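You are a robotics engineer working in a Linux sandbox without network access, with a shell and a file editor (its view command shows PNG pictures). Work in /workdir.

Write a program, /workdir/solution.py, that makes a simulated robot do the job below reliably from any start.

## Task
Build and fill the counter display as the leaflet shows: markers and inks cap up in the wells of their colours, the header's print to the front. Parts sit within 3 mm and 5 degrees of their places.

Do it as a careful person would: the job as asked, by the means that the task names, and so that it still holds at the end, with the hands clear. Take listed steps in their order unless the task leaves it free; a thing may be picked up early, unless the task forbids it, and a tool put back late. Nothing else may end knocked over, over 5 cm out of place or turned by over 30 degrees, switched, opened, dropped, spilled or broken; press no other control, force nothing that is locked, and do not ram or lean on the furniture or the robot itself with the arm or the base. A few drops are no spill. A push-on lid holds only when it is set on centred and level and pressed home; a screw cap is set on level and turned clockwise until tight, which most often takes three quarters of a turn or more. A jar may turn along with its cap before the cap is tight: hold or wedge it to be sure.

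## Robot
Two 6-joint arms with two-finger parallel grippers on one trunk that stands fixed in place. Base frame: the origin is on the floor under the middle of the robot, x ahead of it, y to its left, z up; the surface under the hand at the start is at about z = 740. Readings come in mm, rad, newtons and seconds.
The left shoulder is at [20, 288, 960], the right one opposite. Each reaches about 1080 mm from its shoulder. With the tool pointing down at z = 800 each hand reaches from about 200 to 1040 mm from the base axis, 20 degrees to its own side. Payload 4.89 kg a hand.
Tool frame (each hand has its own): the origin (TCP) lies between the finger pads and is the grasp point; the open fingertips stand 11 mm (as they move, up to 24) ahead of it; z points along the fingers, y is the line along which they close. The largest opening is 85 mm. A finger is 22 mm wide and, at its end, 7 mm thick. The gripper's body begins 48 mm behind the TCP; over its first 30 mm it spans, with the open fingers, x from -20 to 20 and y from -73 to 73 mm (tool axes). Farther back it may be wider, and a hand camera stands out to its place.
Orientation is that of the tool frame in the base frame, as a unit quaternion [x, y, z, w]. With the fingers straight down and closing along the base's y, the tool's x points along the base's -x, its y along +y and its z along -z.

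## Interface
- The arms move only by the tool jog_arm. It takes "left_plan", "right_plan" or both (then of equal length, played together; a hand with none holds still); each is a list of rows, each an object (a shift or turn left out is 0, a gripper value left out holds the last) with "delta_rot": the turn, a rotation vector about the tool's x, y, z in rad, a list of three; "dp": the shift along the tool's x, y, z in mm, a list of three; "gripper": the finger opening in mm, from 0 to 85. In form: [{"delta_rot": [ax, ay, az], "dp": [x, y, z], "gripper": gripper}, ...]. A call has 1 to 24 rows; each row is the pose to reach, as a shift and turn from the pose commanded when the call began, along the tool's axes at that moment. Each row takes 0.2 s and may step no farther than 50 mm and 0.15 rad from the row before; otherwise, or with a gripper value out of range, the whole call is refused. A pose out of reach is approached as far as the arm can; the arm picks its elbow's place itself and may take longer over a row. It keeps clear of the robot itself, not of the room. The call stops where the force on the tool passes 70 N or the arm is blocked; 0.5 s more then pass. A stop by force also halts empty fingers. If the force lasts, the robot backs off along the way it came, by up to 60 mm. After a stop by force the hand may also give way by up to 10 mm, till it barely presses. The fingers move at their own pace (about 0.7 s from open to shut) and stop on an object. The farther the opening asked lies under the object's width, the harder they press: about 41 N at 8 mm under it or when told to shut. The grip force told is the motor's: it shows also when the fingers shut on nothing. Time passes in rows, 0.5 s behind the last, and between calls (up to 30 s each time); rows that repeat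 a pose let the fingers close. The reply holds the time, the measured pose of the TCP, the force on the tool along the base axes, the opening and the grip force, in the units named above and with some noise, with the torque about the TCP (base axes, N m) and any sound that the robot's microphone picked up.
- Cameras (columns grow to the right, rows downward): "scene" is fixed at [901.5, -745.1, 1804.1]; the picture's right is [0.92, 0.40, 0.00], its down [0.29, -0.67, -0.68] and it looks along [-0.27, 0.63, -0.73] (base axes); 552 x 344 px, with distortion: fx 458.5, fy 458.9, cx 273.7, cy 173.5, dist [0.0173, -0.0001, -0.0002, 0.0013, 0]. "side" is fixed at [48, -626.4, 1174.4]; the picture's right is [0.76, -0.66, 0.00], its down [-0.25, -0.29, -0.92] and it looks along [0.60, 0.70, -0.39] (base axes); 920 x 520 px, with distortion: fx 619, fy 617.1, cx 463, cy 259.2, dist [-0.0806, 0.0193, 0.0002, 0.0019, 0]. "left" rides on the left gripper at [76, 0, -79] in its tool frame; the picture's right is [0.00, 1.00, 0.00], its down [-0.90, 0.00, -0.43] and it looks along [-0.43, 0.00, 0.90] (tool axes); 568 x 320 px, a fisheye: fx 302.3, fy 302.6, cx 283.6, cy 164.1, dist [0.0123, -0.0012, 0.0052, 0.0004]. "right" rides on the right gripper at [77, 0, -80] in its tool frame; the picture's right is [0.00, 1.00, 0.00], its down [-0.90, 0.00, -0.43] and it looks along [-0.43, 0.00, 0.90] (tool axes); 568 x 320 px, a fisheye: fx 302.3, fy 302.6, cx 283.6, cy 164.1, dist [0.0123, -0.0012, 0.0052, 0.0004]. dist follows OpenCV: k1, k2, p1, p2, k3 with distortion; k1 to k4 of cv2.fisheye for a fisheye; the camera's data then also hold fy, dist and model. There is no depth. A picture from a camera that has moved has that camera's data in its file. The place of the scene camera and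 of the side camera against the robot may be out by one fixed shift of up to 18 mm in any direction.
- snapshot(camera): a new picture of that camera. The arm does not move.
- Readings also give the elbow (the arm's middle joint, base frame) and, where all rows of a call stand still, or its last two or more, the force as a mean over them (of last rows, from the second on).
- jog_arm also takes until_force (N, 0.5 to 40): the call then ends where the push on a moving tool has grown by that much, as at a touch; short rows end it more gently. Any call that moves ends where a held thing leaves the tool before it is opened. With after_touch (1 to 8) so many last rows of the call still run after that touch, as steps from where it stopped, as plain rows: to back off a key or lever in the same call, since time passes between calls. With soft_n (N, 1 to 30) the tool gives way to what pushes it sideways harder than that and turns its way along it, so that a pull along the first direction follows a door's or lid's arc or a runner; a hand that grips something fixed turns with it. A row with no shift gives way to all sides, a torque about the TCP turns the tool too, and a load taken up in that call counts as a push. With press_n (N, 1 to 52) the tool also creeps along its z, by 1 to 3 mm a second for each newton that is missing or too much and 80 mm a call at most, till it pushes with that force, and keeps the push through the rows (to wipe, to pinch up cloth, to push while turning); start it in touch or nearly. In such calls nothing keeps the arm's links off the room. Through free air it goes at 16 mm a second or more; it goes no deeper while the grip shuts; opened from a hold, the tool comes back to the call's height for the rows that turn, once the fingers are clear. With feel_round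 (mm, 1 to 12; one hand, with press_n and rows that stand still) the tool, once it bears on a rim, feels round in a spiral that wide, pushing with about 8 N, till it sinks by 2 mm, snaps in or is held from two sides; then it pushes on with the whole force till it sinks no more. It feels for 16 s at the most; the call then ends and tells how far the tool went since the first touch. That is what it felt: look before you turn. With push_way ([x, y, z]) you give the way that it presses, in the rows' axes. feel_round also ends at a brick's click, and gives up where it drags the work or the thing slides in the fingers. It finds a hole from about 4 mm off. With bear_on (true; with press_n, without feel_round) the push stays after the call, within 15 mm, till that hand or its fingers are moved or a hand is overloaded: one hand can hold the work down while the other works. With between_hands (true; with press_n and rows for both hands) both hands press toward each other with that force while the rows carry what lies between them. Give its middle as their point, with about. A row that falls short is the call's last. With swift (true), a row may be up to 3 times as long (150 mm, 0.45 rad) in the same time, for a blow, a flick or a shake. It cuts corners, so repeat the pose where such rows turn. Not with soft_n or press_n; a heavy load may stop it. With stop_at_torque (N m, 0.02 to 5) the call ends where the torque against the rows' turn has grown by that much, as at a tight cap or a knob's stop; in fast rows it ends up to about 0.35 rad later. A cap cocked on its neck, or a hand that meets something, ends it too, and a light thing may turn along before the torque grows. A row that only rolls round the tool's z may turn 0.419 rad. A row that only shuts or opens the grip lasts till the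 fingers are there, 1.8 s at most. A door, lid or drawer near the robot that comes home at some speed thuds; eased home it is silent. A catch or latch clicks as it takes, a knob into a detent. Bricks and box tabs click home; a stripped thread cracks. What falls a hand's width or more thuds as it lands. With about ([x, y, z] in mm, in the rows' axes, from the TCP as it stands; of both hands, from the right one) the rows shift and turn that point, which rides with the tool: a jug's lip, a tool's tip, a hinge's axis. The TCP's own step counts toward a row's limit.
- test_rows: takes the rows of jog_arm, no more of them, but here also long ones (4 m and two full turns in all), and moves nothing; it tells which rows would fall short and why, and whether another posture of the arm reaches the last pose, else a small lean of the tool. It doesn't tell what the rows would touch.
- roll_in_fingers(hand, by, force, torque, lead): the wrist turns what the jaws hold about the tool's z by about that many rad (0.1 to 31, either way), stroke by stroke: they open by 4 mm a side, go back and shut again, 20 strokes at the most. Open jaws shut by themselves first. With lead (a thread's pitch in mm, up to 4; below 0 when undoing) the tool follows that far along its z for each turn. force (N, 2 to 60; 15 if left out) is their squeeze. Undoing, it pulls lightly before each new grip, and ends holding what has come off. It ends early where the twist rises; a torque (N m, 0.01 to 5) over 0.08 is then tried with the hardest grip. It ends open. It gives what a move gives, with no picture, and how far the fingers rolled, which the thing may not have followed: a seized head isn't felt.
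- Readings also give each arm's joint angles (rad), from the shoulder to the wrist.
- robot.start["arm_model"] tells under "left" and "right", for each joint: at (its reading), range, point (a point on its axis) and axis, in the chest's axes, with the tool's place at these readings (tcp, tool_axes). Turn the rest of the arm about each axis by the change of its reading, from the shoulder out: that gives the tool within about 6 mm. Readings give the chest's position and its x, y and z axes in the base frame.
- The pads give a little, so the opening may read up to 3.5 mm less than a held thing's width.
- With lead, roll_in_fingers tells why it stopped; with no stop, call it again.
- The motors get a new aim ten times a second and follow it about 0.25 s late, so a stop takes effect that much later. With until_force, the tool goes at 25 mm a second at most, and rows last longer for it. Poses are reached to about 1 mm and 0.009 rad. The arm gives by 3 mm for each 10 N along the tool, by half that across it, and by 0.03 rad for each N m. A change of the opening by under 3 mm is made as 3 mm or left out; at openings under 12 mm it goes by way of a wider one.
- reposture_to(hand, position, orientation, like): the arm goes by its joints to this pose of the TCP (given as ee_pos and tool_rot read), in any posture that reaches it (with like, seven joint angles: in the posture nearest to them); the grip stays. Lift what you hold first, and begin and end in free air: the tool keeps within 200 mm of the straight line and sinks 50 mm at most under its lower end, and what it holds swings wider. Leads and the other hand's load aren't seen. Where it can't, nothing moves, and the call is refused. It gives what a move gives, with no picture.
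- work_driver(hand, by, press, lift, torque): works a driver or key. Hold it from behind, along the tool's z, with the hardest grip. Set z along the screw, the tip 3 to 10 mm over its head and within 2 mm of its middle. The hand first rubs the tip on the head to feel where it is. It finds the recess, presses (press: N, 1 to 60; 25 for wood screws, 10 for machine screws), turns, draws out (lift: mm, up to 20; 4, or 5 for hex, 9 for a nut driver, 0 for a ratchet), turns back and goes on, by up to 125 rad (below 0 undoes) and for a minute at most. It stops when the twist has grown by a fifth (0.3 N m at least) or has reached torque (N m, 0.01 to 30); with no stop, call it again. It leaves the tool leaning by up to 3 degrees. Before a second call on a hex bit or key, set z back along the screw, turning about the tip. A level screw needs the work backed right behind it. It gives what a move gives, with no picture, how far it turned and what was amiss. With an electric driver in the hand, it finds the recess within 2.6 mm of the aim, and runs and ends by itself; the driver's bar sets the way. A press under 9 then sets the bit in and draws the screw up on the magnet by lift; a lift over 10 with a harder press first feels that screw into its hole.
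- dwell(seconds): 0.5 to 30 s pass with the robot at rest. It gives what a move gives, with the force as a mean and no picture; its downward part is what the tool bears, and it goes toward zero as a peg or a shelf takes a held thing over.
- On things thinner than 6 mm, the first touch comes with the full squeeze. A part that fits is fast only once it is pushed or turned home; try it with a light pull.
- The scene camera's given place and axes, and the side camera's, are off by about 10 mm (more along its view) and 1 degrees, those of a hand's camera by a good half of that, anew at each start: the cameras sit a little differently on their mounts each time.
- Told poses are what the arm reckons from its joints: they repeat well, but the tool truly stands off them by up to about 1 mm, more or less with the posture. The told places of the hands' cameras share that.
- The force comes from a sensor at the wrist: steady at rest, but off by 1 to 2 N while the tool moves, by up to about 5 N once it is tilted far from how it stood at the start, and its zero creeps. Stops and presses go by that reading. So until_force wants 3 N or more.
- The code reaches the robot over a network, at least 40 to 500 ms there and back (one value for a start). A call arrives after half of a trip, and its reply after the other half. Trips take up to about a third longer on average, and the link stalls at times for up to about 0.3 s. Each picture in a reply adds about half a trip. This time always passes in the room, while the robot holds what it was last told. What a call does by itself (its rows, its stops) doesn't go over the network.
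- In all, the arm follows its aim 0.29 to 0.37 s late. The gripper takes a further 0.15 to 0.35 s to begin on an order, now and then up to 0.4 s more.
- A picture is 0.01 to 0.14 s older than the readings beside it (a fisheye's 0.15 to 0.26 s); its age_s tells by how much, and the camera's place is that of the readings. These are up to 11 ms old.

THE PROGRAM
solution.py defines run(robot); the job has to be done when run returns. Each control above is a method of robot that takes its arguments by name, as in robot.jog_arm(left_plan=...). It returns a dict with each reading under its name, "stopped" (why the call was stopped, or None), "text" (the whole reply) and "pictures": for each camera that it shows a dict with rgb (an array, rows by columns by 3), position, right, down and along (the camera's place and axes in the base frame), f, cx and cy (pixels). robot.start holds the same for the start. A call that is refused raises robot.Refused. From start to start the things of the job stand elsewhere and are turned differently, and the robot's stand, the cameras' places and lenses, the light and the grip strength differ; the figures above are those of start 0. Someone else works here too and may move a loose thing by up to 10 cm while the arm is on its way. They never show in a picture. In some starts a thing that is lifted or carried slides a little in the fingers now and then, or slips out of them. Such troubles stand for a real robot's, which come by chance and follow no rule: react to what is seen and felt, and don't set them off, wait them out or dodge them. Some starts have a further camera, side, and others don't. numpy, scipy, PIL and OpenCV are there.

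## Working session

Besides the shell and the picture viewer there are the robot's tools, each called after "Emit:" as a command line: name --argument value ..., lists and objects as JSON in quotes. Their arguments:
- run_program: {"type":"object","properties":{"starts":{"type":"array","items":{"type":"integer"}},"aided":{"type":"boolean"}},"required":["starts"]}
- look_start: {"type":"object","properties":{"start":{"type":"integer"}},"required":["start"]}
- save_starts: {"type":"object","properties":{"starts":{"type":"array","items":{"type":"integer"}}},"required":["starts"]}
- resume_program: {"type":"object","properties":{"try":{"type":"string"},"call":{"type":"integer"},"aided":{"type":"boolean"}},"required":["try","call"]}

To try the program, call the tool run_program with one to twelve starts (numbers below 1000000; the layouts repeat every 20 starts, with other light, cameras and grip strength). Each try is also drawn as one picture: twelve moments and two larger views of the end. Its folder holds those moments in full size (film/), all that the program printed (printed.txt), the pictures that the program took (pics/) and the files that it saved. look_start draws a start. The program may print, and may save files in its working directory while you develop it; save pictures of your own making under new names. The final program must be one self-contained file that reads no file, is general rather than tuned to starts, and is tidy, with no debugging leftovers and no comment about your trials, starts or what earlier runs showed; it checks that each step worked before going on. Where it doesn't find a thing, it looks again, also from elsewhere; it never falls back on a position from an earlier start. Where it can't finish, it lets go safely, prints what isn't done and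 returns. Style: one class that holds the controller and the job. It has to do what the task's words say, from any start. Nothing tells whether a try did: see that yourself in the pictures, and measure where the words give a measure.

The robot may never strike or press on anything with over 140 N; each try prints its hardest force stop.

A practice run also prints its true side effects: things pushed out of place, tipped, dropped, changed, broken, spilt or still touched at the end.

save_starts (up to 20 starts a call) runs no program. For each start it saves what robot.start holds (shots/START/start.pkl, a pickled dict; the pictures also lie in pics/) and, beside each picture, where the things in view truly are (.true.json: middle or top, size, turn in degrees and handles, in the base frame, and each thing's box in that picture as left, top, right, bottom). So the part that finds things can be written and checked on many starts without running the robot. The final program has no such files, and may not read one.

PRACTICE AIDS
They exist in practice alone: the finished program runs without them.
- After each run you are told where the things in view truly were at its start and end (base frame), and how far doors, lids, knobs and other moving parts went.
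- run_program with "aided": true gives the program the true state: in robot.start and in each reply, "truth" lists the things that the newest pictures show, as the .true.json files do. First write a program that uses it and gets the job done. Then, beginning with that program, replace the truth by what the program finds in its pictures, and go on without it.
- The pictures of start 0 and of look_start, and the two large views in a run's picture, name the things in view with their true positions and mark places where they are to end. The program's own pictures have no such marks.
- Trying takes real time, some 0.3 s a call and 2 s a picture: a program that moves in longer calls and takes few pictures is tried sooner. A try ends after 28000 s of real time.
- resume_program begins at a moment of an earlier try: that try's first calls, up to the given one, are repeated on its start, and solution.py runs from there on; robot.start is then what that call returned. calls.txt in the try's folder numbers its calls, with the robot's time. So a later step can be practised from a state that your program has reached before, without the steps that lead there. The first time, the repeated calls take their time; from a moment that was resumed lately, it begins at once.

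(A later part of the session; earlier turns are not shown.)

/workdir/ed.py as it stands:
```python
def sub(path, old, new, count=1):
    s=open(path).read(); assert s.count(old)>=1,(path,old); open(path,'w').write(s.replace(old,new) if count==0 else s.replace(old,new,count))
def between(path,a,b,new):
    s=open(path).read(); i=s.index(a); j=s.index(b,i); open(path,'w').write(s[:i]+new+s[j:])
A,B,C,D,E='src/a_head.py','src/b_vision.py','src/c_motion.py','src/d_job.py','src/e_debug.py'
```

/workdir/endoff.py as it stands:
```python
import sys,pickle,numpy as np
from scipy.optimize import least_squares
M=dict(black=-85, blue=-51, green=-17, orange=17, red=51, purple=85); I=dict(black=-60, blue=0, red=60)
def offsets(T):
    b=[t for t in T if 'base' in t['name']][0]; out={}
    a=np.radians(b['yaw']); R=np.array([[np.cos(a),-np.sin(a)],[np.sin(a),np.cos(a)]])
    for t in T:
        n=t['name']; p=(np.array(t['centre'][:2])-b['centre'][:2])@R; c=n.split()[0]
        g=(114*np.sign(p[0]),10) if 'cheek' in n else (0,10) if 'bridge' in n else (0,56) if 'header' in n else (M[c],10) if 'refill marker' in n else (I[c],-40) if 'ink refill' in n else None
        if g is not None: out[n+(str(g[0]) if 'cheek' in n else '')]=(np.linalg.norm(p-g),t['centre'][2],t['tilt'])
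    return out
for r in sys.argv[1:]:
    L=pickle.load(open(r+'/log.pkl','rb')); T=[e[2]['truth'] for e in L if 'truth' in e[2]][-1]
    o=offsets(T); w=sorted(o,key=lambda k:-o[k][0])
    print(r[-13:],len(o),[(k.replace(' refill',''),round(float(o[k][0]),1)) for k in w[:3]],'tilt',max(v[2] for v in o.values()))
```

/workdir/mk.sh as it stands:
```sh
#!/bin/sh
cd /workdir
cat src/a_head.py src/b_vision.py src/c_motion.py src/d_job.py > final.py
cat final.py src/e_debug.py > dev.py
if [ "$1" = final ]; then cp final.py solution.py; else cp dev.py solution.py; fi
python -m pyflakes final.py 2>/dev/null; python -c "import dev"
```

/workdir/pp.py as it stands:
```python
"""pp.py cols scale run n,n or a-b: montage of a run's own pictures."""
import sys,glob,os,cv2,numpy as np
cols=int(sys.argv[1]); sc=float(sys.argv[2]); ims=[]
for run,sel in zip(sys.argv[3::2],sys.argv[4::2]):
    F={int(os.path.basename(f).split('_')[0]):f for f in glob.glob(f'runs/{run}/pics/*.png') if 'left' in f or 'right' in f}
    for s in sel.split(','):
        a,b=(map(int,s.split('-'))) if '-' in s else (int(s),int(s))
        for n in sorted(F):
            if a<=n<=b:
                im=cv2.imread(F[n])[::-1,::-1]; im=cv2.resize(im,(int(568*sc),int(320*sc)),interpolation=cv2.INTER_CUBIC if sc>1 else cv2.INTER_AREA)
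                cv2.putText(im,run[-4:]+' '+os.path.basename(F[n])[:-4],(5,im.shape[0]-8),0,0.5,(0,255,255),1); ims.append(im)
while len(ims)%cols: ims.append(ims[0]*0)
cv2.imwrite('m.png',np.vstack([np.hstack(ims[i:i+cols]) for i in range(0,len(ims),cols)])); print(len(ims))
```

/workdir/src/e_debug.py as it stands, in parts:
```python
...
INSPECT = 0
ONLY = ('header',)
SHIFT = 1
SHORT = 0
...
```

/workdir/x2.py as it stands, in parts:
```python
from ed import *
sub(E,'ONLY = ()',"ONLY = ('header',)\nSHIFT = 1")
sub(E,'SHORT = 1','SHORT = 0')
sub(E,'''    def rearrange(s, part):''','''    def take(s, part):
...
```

Emit:
run_program --starts '[3003,1104,1105,1106,1107,1108]' --aided true

```text
start 3003: the program ran to its end; ended at 221 s after 185 calls; force stops 0; side effects: none; picture: runs/037_start3003/film.png
truly, at the start (base frame, mm): white display base middle [588.0, -49.0, 752.0], turned -167.0 degrees; teal side cheek middle [670.0, 245.0, 783.0], turned -90.0 degrees; teal side cheek middle [670.0, 155.0, 783.0], turned -90.0 degrees; printed header board middle [718.0, 200.0, 844.0], turned -90.0 degrees; teal marker bridge middle [530.0, 205.0, 759.0], turned -90.0 degrees; black refill marker middle [713.0, -390.0, 811.0], turned -90.0 degrees; blue refill marker middle [658.0, -445.0, 811.0], turned -90.0 degrees; green refill marker middle [658.0, -335.0, 811.0], turned -90.0 degrees; orange refill marker middle [713.0, -445.0, 811.0], turned -90.0 degrees; red refill marker middle [713.0, -335.0, 811.0], turned -90.0 degrees; purple refill marker middle [658.0, -390.0, 811.0], turned -90.0 degrees; black ink refill middle [578.0, -380.0, 777.0], turned -53.0 degrees; blue ink refill middle [506.0, -284.0, 777.0], turned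 -53.0 degrees; red ink refill middle [542.0, -332.0, 777.0], turned -53.0 degrees; ink bottle tray middle [542.0, -332.0, 746.0], turned -53.0 degrees
truly, at the end (base frame, mm): white display base middle [588.0, -49.0, 752.0], turned -167.0 degrees; teal side cheek middle [670.0, 245.0, 783.0], turned -90.0 degrees; teal side cheek middle [670.0, 155.0, 783.0], turned -90.0 degrees; printed header board middle [599.0, -103.0, 846.0], turned -167.0 degrees; teal marker bridge middle [530.0, 205.0, 759.0], turned -90.0 degrees; black refill marker middle [713.0, -390.0, 811.0], turned -90.0 degrees; blue refill marker middle [658.0, -445.0, 811.0], turned -90.0 degrees; green refill marker middle [658.0, -335.0, 811.0], turned -90.0 degrees; orange refill marker middle [713.0, -445.0, 811.0], turned -90.0 degrees; red refill marker middle [713.0, -335.0, 811.0], turned -90.0 degrees; purple refill marker middle [658.0, -390.0, 811.0], turned -90.0 degrees; black ink refill middle [578.0, -380.0, 777.0], turned -53.0 degrees; blue ink refill middle [506.0, -284.0, 777.0], turned -53.0 degrees; red ink refill middle [542.0, -332.0, 777.0], turned -53.0 degrees; ink bottle tray middle [542.0, -332.0, 746.0], turned -53.0 degrees
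header tries 1 SHIFT-8 -2.4/-2.8 1.4/3.2 -1.2/-0.9
Not done: first cheek, second cheek, bridge, black marker, blue marker, green marker, orange marker, red marker, purple marker, bl

start 1104: the program ran to its end; ended at 234 s after 172 calls; force stops 0; side effects: none; picture: runs/037_start1104/film.png
truly, at the start (base frame, mm): white display base middle [429.0, -118.0, 752.0], turned 8.0 degrees; teal side cheek middle [470.0, 245.0, 783.0], turned -90.0 degrees; teal side cheek middle [470.0, 155.0, 783.0], turned -90.0 degrees; printed header board middle [518.0, 200.0, 844.0], turned -90.0 degrees; teal marker bridge middle [330.0, 205.0, 759.0], turned -90.0 degrees; black refill marker middle [513.0, -390.0, 811.0], turned -90.0 degrees; blue refill marker middle [458.0, -445.0, 811.0], turned -90.0 degrees; green refill marker middle [458.0, -335.0, 811.0], turned -90.0 degrees; orange refill marker middle [513.0, -445.0, 811.0], turned -90.0 degrees; red refill marker middle [513.0, -335.0, 811.0], turned -90.0 degrees; purple refill marker middle [458.0, -390.0, 811.0], turned -90.0 degrees; black ink refill middle [352.0, -450.0, 777.0], turned -97.0 degrees; blue ink refill middle [367.0, -331.0, 777.0], turned -97.0 degrees; red ink refill middle [359.0, -391.0, 777.0], turned -97.0 degrees; leaflet middle [759.0, -150.0, 873.0], turned -96.0 degrees; ink bottle tray middle [359.0, -391.0, 746.0], turned -97.0 degrees
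truly, at the end (base frame, mm): white display base middle [429.0, -118.0, 752.0], turned 8.0 degrees; teal side cheek middle [470.0, 245.0, 783.0], turned -90.0 degrees; teal side cheek middle [470.0, 155.0, 783.0], turned -90.0 degrees; printed header board middle [422.0, -64.0, 846.0], turned 8.0 degrees; teal marker bridge middle [330.0, 205.0, 759.0], turned -90.0 degrees; black refill marker middle [513.0, -390.0, 811.0], turned -90.0 degrees; blue refill marker middle [458.0, -445.0, 811.0], turned -90.0 degrees; green refill marker middle [458.0, -335.0, 811.0], turned -90.0 degrees; orange refill marker middle [513.0, -445.0, 811.0], turned -90.0 degrees; red refill marker middle [513.0, -335.0, 811.0], turned -90.0 degrees; purple refill marker middle [458.0, -390.0, 811.0], turned -90.0 degrees; black ink refill middle [352.0, -450.0, 777.0], turned -97.0 degrees; blue ink refill middle [367.0, -331.0, 777.0], turned -97.0 degrees; red ink refill middle [359.0, -391.0, 777.0], turned -97.0 degrees; ink bottle tray middle [359.0, -391.0, 746.0], turned -97.0 degrees
header tries 1 SHIFT24 -2.3/-3.5 -0.6/-1.5
Not done: first cheek, second cheek, bridge, black marker, blue marker, green marker, orange marker, red marker, purple marker, bl

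start 1105: the program ran to its end; ended at 220 s after 160 calls; force stops 0; side effects: none; picture: runs/037_start1105/film.png
truly, at the start (base frame, mm): white display base middle [505.0, -39.0, 752.0], turned 17.0 degrees; teal side cheek middle [620.0, 295.0, 783.0], turned -90.0 degrees; teal side cheek middle [620.0, 205.0, 783.0], turned -90.0 degrees; printed header board middle [668.0, 250.0, 844.0], turned -90.0 degrees; teal marker bridge middle [480.0, 255.0, 759.0], turned -90.0 degrees; black refill marker middle [662.0, -340.0, 811.0], turned -90.0 degrees; blue refill marker middle [607.0, -395.0, 811.0], turned -90.0 degrees; green refill marker middle [607.0, -285.0, 811.0], turned -90.0 degrees; orange refill marker middle [662.0, -395.0, 811.0], turned -90.0 degrees; red refill marker middle [662.0, -285.0, 811.0], turned -90.0 degrees; purple refill marker middle [607.0, -340.0, 811.0], turned -90.0 degrees; black ink refill middle [535.0, -392.0, 777.0], turned -93.0 degrees; blue ink refill middle [541.0, -272.0, 777.0], turned -93.0 degrees; red ink refill middle [538.0, -332.0, 777.0], turned -93.0 degrees; ink bottle tray middle [538.0, -332.0, 746.0], turned -93.0 degrees; leaflet middle [909.0, -12.0, 873.0], turned -86.0 degrees
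truly, at the end (base frame, mm): white display base middle [505.0, -39.0, 752.0], turned 17.0 degrees; teal side cheek middle [620.0, 295.0, 783.0], turned -90.0 degrees; teal side cheek middle [620.0, 205.0, 783.0], turned -90.0 degrees; printed header board middle [489.0, 13.0, 846.0], turned 17.0 degrees; teal marker bridge middle [480.0, 255.0, 759.0], turned -90.0 degrees; black refill marker middle [662.0, -340.0, 811.0], turned -90.0 degrees; blue refill marker middle [607.0, -395.0, 811.0], turned -90.0 degrees; green refill marker middle [607.0, -285.0, 811.0], turned -90.0 degrees; orange refill marker middle [662.0, -395.0, 811.0], turned -90.0 degrees; red refill marker middle [662.0, -285.0, 811.0], turned -90.0 degrees; purple refill marker middle [607.0, -340.0, 811.0], turned -90.0 degrees; black ink refill middle [535.0, -392.0, 777.0], turned -93.0 degrees; blue ink refill middle [541.0, -272.0, 777.0], turned -93.0 degrees; red ink refill middle [538.0, -332.0, 777.0], turned -93.0 degrees; ink bottle tray middle [538.0, -332.0, 746.0], turned -93.0 degrees
header tries 1 SHIFT-7 -1.9/-3.5 -0.5/-1.6
Not done: first cheek, second cheek, bridge, black marker, blue marker, green marker, orange marker, red marker, purple marker, bl

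start 1106: the program ran to its end; ended at 180 s after 141 calls; force stops 0; side effects: none; picture: runs/037_start1106/film.png
truly, at the start (base frame, mm): white display base middle [434.0, -29.0, 752.0], turned -6.0 degrees; teal side cheek middle [520.0, 345.0, 783.0], turned -90.0 degrees; teal side cheek middle [520.0, 255.0, 783.0], turned -90.0 degrees; printed header board middle [568.0, 300.0, 844.0], turned -90.0 degrees; teal marker bridge middle [380.0, 305.0, 759.0], turned -90.0 degrees; black refill marker middle [562.0, -290.0, 811.0], turned -90.0 degrees; blue refill marker middle [507.0, -345.0, 811.0], turned -90.0 degrees; green refill marker middle [507.0, -235.0, 811.0], turned -90.0 degrees; orange refill marker middle [562.0, -345.0, 811.0], turned -90.0 degrees; red refill marker middle [562.0, -235.0, 811.0], turned -90.0 degrees; purple refill marker middle [507.0, -290.0, 811.0], turned -90.0 degrees; black ink refill middle [329.0, -382.0, 777.0], turned -85.0 degrees; blue ink refill middle [319.0, -262.0, 777.0], turned -85.0 degrees; red ink refill middle [324.0, -322.0, 777.0], turned -85.0 degrees; leaflet middle [750.0, -102.0, 873.0], turned -84.0 degrees
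truly, at the end (base frame, mm): white display base middle [434.0, -29.0, 752.0], turned -6.0 degrees; teal side cheek middle [520.0, 345.0, 783.0], turned -90.0 degrees; teal side cheek middle [520.0, 255.0, 783.0], turned -90.0 degrees; printed header board middle [440.0, 27.0, 846.0], turned -6.0 degrees; teal marker bridge middle [380.0, 305.0, 759.0], turned -90.0 degrees; black refill marker middle [562.0, -290.0, 811.0], turned -90.0 degrees; blue refill marker middle [507.0, -345.0, 811.0], turned -90.0 degrees; green refill marker middle [507.0, -235.0, 811.0], turned -90.0 degrees; orange refill marker middle [562.0, -345.0, 811.0], turned -90.0 degrees; red refill marker middle [562.0, -235.0, 811.0], turned -90.0 degrees; purple refill marker middle [507.0, -290.0, 811.0], turned -90.0 degrees; black ink refill middle [329.0, -382.0, 777.0], turned -85.0 degrees; blue ink refill middle [319.0, -262.0, 777.0], turned -85.0 degrees; red ink refill middle [324.0, -322.0, 777.0], turned -85.0 degrees; ink bottle tray middle [324.0, -322.0, 746.0], turned -85.0 degrees
header tries 1 SHIFT-7 slid6 slid7 -0.2/0.3
Not done: first cheek, second cheek, bridge, black marker, blue marker, green marker, orange marker, red marker, purple marker, bl

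start 1107: the program ran to its end; ended at 259 s after 205 calls; force stops 0; side effects: none; picture: runs/037_start1107/film.png
truly, at the start (base frame, mm): white display base middle [508.0, -111.0, 752.0], turned -162.0 degrees; teal side cheek middle [620.0, 295.0, 783.0], turned -90.0 degrees; teal side cheek middle [620.0, 205.0, 783.0], turned -90.0 degrees; printed header board middle [668.0, 250.0, 844.0], turned -90.0 degrees; teal marker bridge middle [480.0, 255.0, 759.0], turned -90.0 degrees; black refill marker middle [663.0, -340.0, 811.0], turned -90.0 degrees; blue refill marker middle [608.0, -395.0, 811.0], turned -90.0 degrees; green refill marker middle [608.0, -285.0, 811.0], turned -90.0 degrees; orange refill marker middle [663.0, -395.0, 811.0], turned -90.0 degrees; red refill marker middle [663.0, -285.0, 811.0], turned -90.0 degrees; purple refill marker middle [608.0, -340.0, 811.0], turned -90.0 degrees; black ink refill middle [449.0, -401.0, 777.0], turned -98.0 degrees; blue ink refill middle [465.0, -282.0, 777.0], turned -98.0 degrees; red ink refill middle [457.0, -341.0, 777.0], turned -98.0 degrees; ink bottle tray middle [457.0, -341.0, 746.0], turned -98.0 degrees
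truly, at the end (base frame, mm): white display base middle [508.0, -111.0, 752.0], turned -162.0 degrees; teal side cheek middle [620.0, 295.0, 783.0], turned -90.0 degrees; teal side cheek middle [620.0, 205.0, 783.0], turned -90.0 degrees; printed header board middle [526.0, -163.0, 846.0], turned -162.0 degrees; teal marker bridge middle [480.0, 255.0, 759.0], turned -90.0 degrees; black refill marker middle [663.0, -340.0, 811.0], turned -90.0 degrees; blue refill marker middle [608.0, -395.0, 811.0], turned -90.0 degrees; green refill marker middle [608.0, -285.0, 811.0], turned -90.0 degrees; orange refill marker middle [663.0, -395.0, 811.0], turned -90.0 degrees; red refill marker middle [663.0, -285.0, 811.0], turned -90.0 degrees; purple refill marker middle [608.0, -340.0, 811.0], turned -90.0 degrees; black ink refill middle [449.0, -401.0, 777.0], turned -98.0 degrees; blue ink refill middle [465.0, -282.0, 777.0], turned -98.0 degrees; red ink refill middle [457.0, -341.0, 777.0], turned -98.0 degrees; ink bottle tray middle [457.0, -341.0, 746.0], turned -98.0 degrees
header tries 2 SHIFT27 2.1/3.1 2.1/3.1 -2.2/-3.2 -0.6/-1.0
Not done: first cheek, second cheek, bridge, black marker, blue marker, green marker, orange marker, red marker, purple marker, bl

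start 1108: the program ran to its end; ended at 326 s after 195 calls; force stops 0; side effects: none; picture: runs/037_start1108/film.png
truly, at the start (base frame, mm): white display base middle [516.0, 21.0, 752.0], turned 86.0 degrees; teal side cheek middle [620.0, 345.0, 783.0], turned -90.0 degrees; teal side cheek middle [620.0, 255.0, 783.0], turned -90.0 degrees; printed header board middle [668.0, 300.0, 844.0], turned -90.0 degrees; teal marker bridge middle [480.0, 305.0, 759.0], turned -90.0 degrees; black refill marker middle [662.0, -290.0, 811.0], turned -90.0 degrees; blue refill marker middle [607.0, -345.0, 811.0], turned -90.0 degrees; green refill marker middle [607.0, -235.0, 811.0], turned -90.0 degrees; orange refill marker middle [662.0, -345.0, 811.0], turned -90.0 degrees; red refill marker middle [662.0, -235.0, 811.0], turned -90.0 degrees; purple refill marker middle [607.0, -290.0, 811.0], turned -90.0 degrees; black ink refill middle [522.0, -316.0, 777.0], turned -94.0 degrees; blue ink refill middle [530.0, -197.0, 777.0], turned -94.0 degrees; red ink refill middle [526.0, -256.0, 777.0], turned -94.0 degrees; ink bottle tray middle [526.0, -256.0, 746.0], turned -94.0 degrees; leaflet middle [891.0, -28.0, 873.0], turned -100.0 degrees
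truly, at the end (base frame, mm): white display base middle [516.0, 21.0, 752.0], turned 86.0 degrees; teal side cheek middle [620.0, 345.0, 783.0], turned -90.0 degrees; teal side cheek middle [620.0, 255.0, 783.0], turned -90.0 degrees; printed header board middle [461.0, 25.0, 846.0], turned 86.0 degrees; teal marker bridge middle [480.0, 305.0, 759.0], turned -90.0 degrees; black refill marker middle [662.0, -290.0, 811.0], turned -90.0 degrees; blue refill marker middle [607.0, -345.0, 811.0], turned -90.0 degrees; green refill marker middle [607.0, -235.0, 811.0], turned -90.0 degrees; orange refill marker middle [662.0, -345.0, 811.0], turned -90.0 degrees; red refill marker middle [662.0, -235.0, 811.0], turned -90.0 degrees; purple refill marker middle [607.0, -290.0, 811.0], turned -90.0 degrees; black ink refill middle [522.0, -316.0, 777.0], turned -94.0 degrees; blue ink refill middle [530.0, -197.0, 777.0], turned -94.0 degrees; red ink refill middle [526.0, -256.0, 777.0], turned -94.0 degrees; ink bottle tray middle [526.0, -256.0, 746.0], turned -94.0 degrees
header tries 2 SHIFT-28 feel-16 -2.2/-3.8 -1.6/-2.8 -0.6/-0.9
Not done: first cheek, second cheek, bridge, black marker, blue marker, green marker, orange marker, red marker, purple marker, bl
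```

```bash
cd /workdir && for r in runs/037_start1107 runs/037_start1108; do sed -n '/INSTALL header/,/confirm/p' $r/trace.txt | grep -v " base " | cut -c1-130; done; grep -h "search header" runs/037_*/trace.txt | cut -c1-100; python endoff.py runs/037_* >/dev/null
```

```text
[90 91s] INSTALL header
[90 91s]    search header 40 0.76 383 err [-0.5 -0.3  0.1] tilt 0.8/1
[90 91s]    search header 13 0.77 398 err [-0.5  0.4  0.2] tilt 0.9/1
[90 91s] SHIFT 26.929814264800637
[94 91s]   grasp left [666. 223. 926.  90.  -0.  -1.] 34 part [669. 224. 744.] [-0.02 -0.    1.  ] flat True
[99 107s]    follow header 1 0.87 156 err [ -0.9 -26.5   0.2] tilt 1.0/1
[104 116s]    follow header 1 0.9 209 err [ -0.8 -26.6   0.2] tilt 1.2/1
[109 122s]    follow header 1 0.84 165 err [ -0.9 -26.6   0.2] tilt 1.1/1
[111 125s]   push [ 0.1  0.2 -0.2]
[113 128s]    measure_grip header 1 0.74 86 err [ -1.  -26.4   0.4] tilt 0.0/0
[113 128s]    slide -0.4 [  0.2   1.2 181.1] y 1.25
[125 140s]    measure_grip header 1 0.73 128 err [-26.1  -9.   -0.9] tilt 0.2/0
[125 140s]    measure_grip header 24 0.86 167 err [-0.7 -0.8 -1.1] tilt 0.2/0
[125 140s]    slide 1.1 [-25.7  -0.8 182.7] y -0.51
[130 146s]    measure_grip header 1 0.65 107 err [-25.3  -8.4  -0.4] tilt 0.4/0
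[130 146s]    measure_grip header 24 0.83 141 err [-0.9 -0.4 -0.4] tilt 0.4/0
[130 146s]    slide 1.0 [-25.5  -0.5 182.5] y -0.34
[135 154s]   touch [-0.3 -0.9 24.2] [0.9, 0.8, 1.5] 
[138 155s]    measure_grip header 3 0.64 107 err [-25.2  -8.3  -0.6] tilt 0.2/0
[138 155s]    measure_grip header 24 0.81 141 err [-0.9 -0.3 -0.5] tilt 0.2/0
[138 155s]    slide 1.1 [-25.2  -0.3 182.9] y -0.17
[143 165s]   touch [0.6 0.1 6.3] [-0.6, 0.1, 2.0] 
[149 169s]    confirm header 7 0.71 236 err [-0.8 -1.3  0.2] tilt 2.1/2
[100 138s] INSTALL header
[100 138s]    search header 40 0.73 452 err [-0.4 -0.1 -0. ] tilt 0.5/1
[100 138s]    search header 13 0.73 456 err [ 0.   0.6 -0. ] tilt 1.0/1
[100 138s] SHIFT -28.494270305856283
[104 138s]   grasp left [667. 328. 926.  90.  -1.  -1.] 34 part [669. 330. 744.] [-0.01 -0.01  1.  ] flat True
[109 158s]    follow header 1 0.83 129 err [-0.3 29.   0.2] tilt 0.9/1
[114 169s]    follow header 1 0.9 190 err [ 0.2 29.1  0.2] tilt 1.0/1
[117 175s]    follow header 1 1.0 175 err [ 0.6 29.1  0.2] tilt 1.1/1
[119 178s]   push [0.1 0.2 0.1]
[121 182s]    measure_grip header 1 1.0 128 err [ 0.3 29.   0.4] tilt 0.5/0
[121 182s]    slide -0.1 [  0.9  -0.7 181.9] y -0.45
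[134 200s]    measure_grip header NONE 0.37 62 True err [ -2.  -29.3  -0.3] tilt 0.1/0
[134 200s]    measure_grip header 24 0.66 114 err [ 0.5 -0.9  0.1] tilt 0.2/0
[134 200s]    slide -0.5 [ 30.    0.4 181.4] y 0.55
[139 209s]    measure_grip header 1 0.44 64 err [ -1.6 -29.8   0.6] tilt 0.1/0
[139 209s]    measure_grip header 24 0.78 121 err [ 0.4 -0.8  0.7] tilt 0.2/0
[139 209s]    slide -0.2 [ 29.8   0.4 181.7] y 0.52
[141 216s]   touch [ 0.6 -1.6 21. ] [-0.4, -2.3, 1.4] 
[144 218s]    measure_grip header 3 0.44 65 err [ -1.4 -28.   -0. ] tilt 1.4/1
[144 218s]    measure_grip header 24 0.8 125 err [ 0.8 -0.5  0.5] tilt 1.4/1
[144 218s]    slide -0.9 [ 33.6   0.2 180.9] y 0.26
[149 229s]   touch [ 0.7 -1.5 20.7] [-0.7, -2.2, 1.9] 
[150 240s]   feel [  3.   -0.2 -16.2] 12 [-0.2, 0.7, 1.5] : it sank and bears again, or is held from two sides; the comm
[156 247s]    confirm header 7 0.55 147 err [-0.2 -1.4  0.4] tilt 2.2/2
[104 136s]    search header 18 0.85 462 err [0.1 1.5 0.1] tilt 0.9/1
[104 136s]    search header 13 0.86 490 err [0.3 1.3 0.2] tilt 1.1/1
[104 136s]    search header 16 0.85 462 err [0.1 1.5 0.1] tilt 0.9/1
[104 136s]    search header 13 0.86 490 err [0.3 1.3 0.2] tilt 1.1/1
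[89 103s]    search header 40 0.87 480 err [0.5 1.1 0.1] tilt 0.4/1
[89 103s]    search header 13 0.88 494 err [1.  1.5 0.2] tilt 0.8/1
[89 103s]    search header 40 0.87 478 err [0.6 1.1 0.1] tilt 0.4/1
[89 103s]    search header 13 0.88 495 err [1.  1.5 0.2] tilt 0.8/1
[89 99s]    search header 40 0.84 756 err [-0.4  0.5  0. ] tilt 0.8/1
[89 99s]    search header 13 0.86 771 err [-0.1  0.1  0. ] tilt 1.0/1
[89 99s]    search header 40 0.84 756 err [-0.4  0.5  0. ] tilt 0.8/1
[89 99s]    search header 13 0.86 771 err [-0.1  0.1  0. ] tilt 1.0/1
[90 91s]    search header 40 0.76 383 err [-0.5 -0.3  0.1] tilt 0.8/1
[90 91s]    search header 13 0.77 396 err [-0.5  0.4  0.2] tilt 1.0/1
[90 91s]    search header 40 0.76 383 err [-0.5 -0.3  0.1] tilt 0.8/1
[90 91s]    search header 13 0.77 398 err [-0.5  0.4  0.2] tilt 0.9/1
[100 138s]    search header 40 0.73 450 err [-0.3 -0.1 -0. ] tilt 0.5/1
[100 138s]    search header 13 0.74 453 err [ 0.1 -0.2 -0.1] tilt 0.8/1
[100 138s]    search header 40 0.73 452 err [-0.4 -0.1 -0. ] tilt 0.5/1
[100 138s]    search header 13 0.73 456 err [ 0.   0.6 -0. ] tilt 1.0/1
[99 96s]    search header 40 0.84 233 err [-0.1 -1.   0.3] tilt 0.9/1
[99 96s]    search header 13 0.87 233 err [-0.1 -0.8  0.3] tilt 0.9/1
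[99 96s]    search header 20 0.84 231 err [-0.1 -1.   0.3] tilt 0.9/1
[99 96s]    search header 13 0.85 233 err [-0.  -1.1  0.3] tilt 0.8/1
```

```bash
cd /workdir && for r in runs/037_*; do echo -n "${r:5}: "; grep "confirm header [1N]" $r/trace.txt | awk '{printf "%s %s | ", $6,$7}'; echo; done; python pp.py 3 0.8 037_start1108 156-200
```

```text
037_start1104: 0.89 369 | 0.9 370 | 0.9 370 | 0.91 373 | 
037_start1105: 0.8 338 | 0.92 388 | 0.82 347 | 0.9 380 | 
037_start1106: 0.91 375 | 0.93 385 | 
037_start1107: 0.9 103 | 0.87 99 | 0.89 102 | 0.88 100 | 0.89 101 | 0.88 100 | 0.87 100 | 0.88 99 | 
037_start1108: 0.73 74 | 0.73 74 | 0.77 79 | 0.69 69 | 0.74 76 | 0.75 83 | 
037_start3003: 0.85 95 | 0.87 97 | 0.86 96 | 0.89 98 | 0.87 97 | 0.89 99 | 
12
```

View /workdir/m.png

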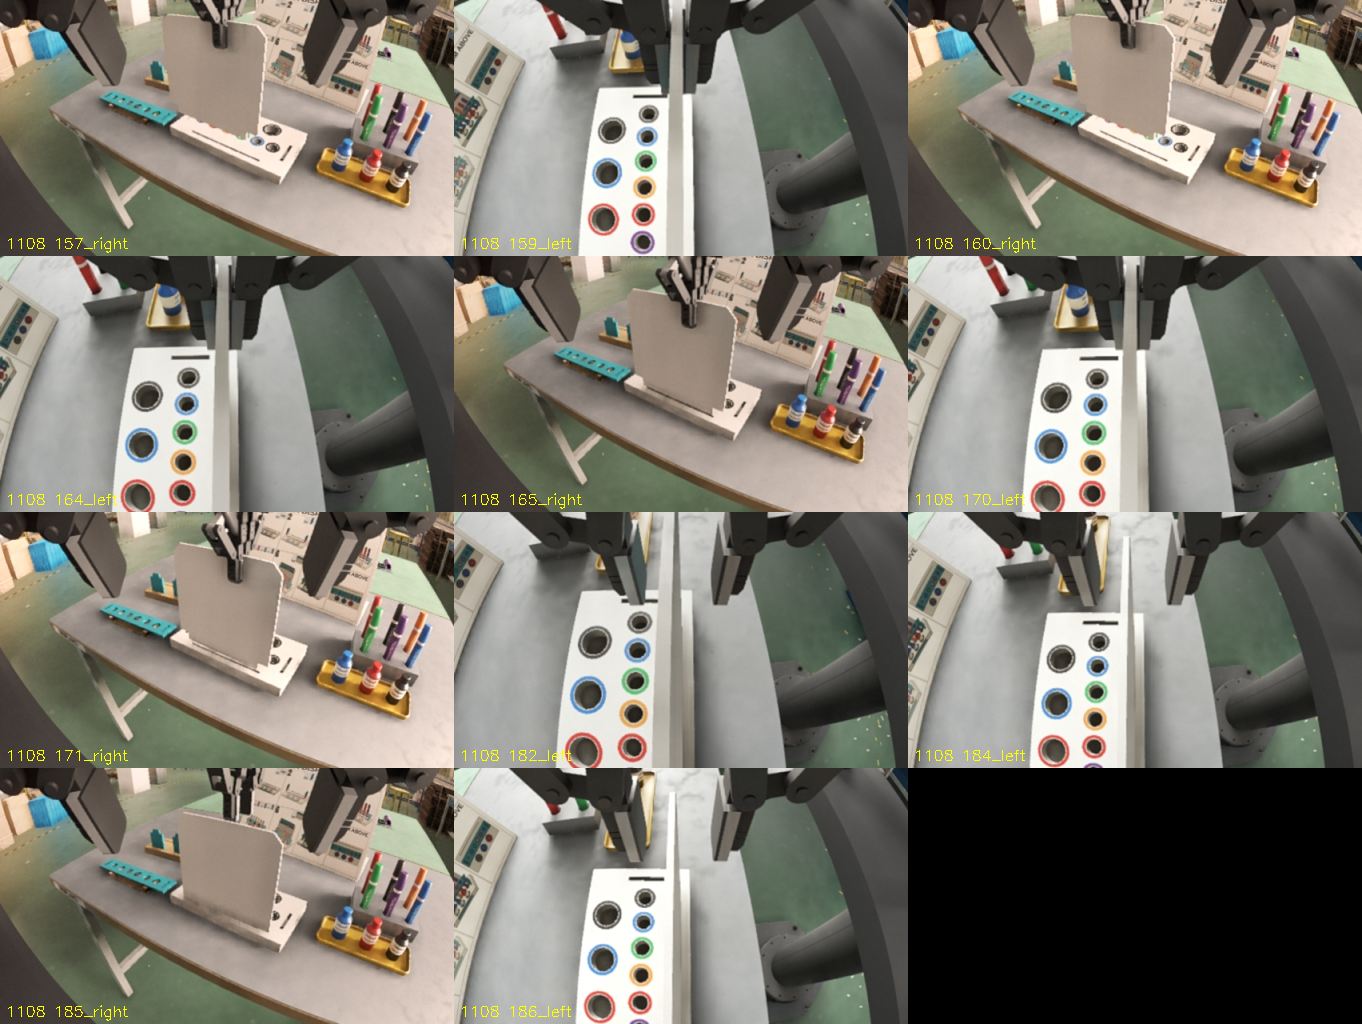

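```bash
cd /workdir && python - <<'E'
from ed import *
sub(E,"ONLY = ('header',)\nSHIFT = 1","ONLY = ()\nSHIFT = 0")
E
./mk.sh && awk 'length>120' final.py; cp -r src src_bak_038
```

```text
(no output)
```

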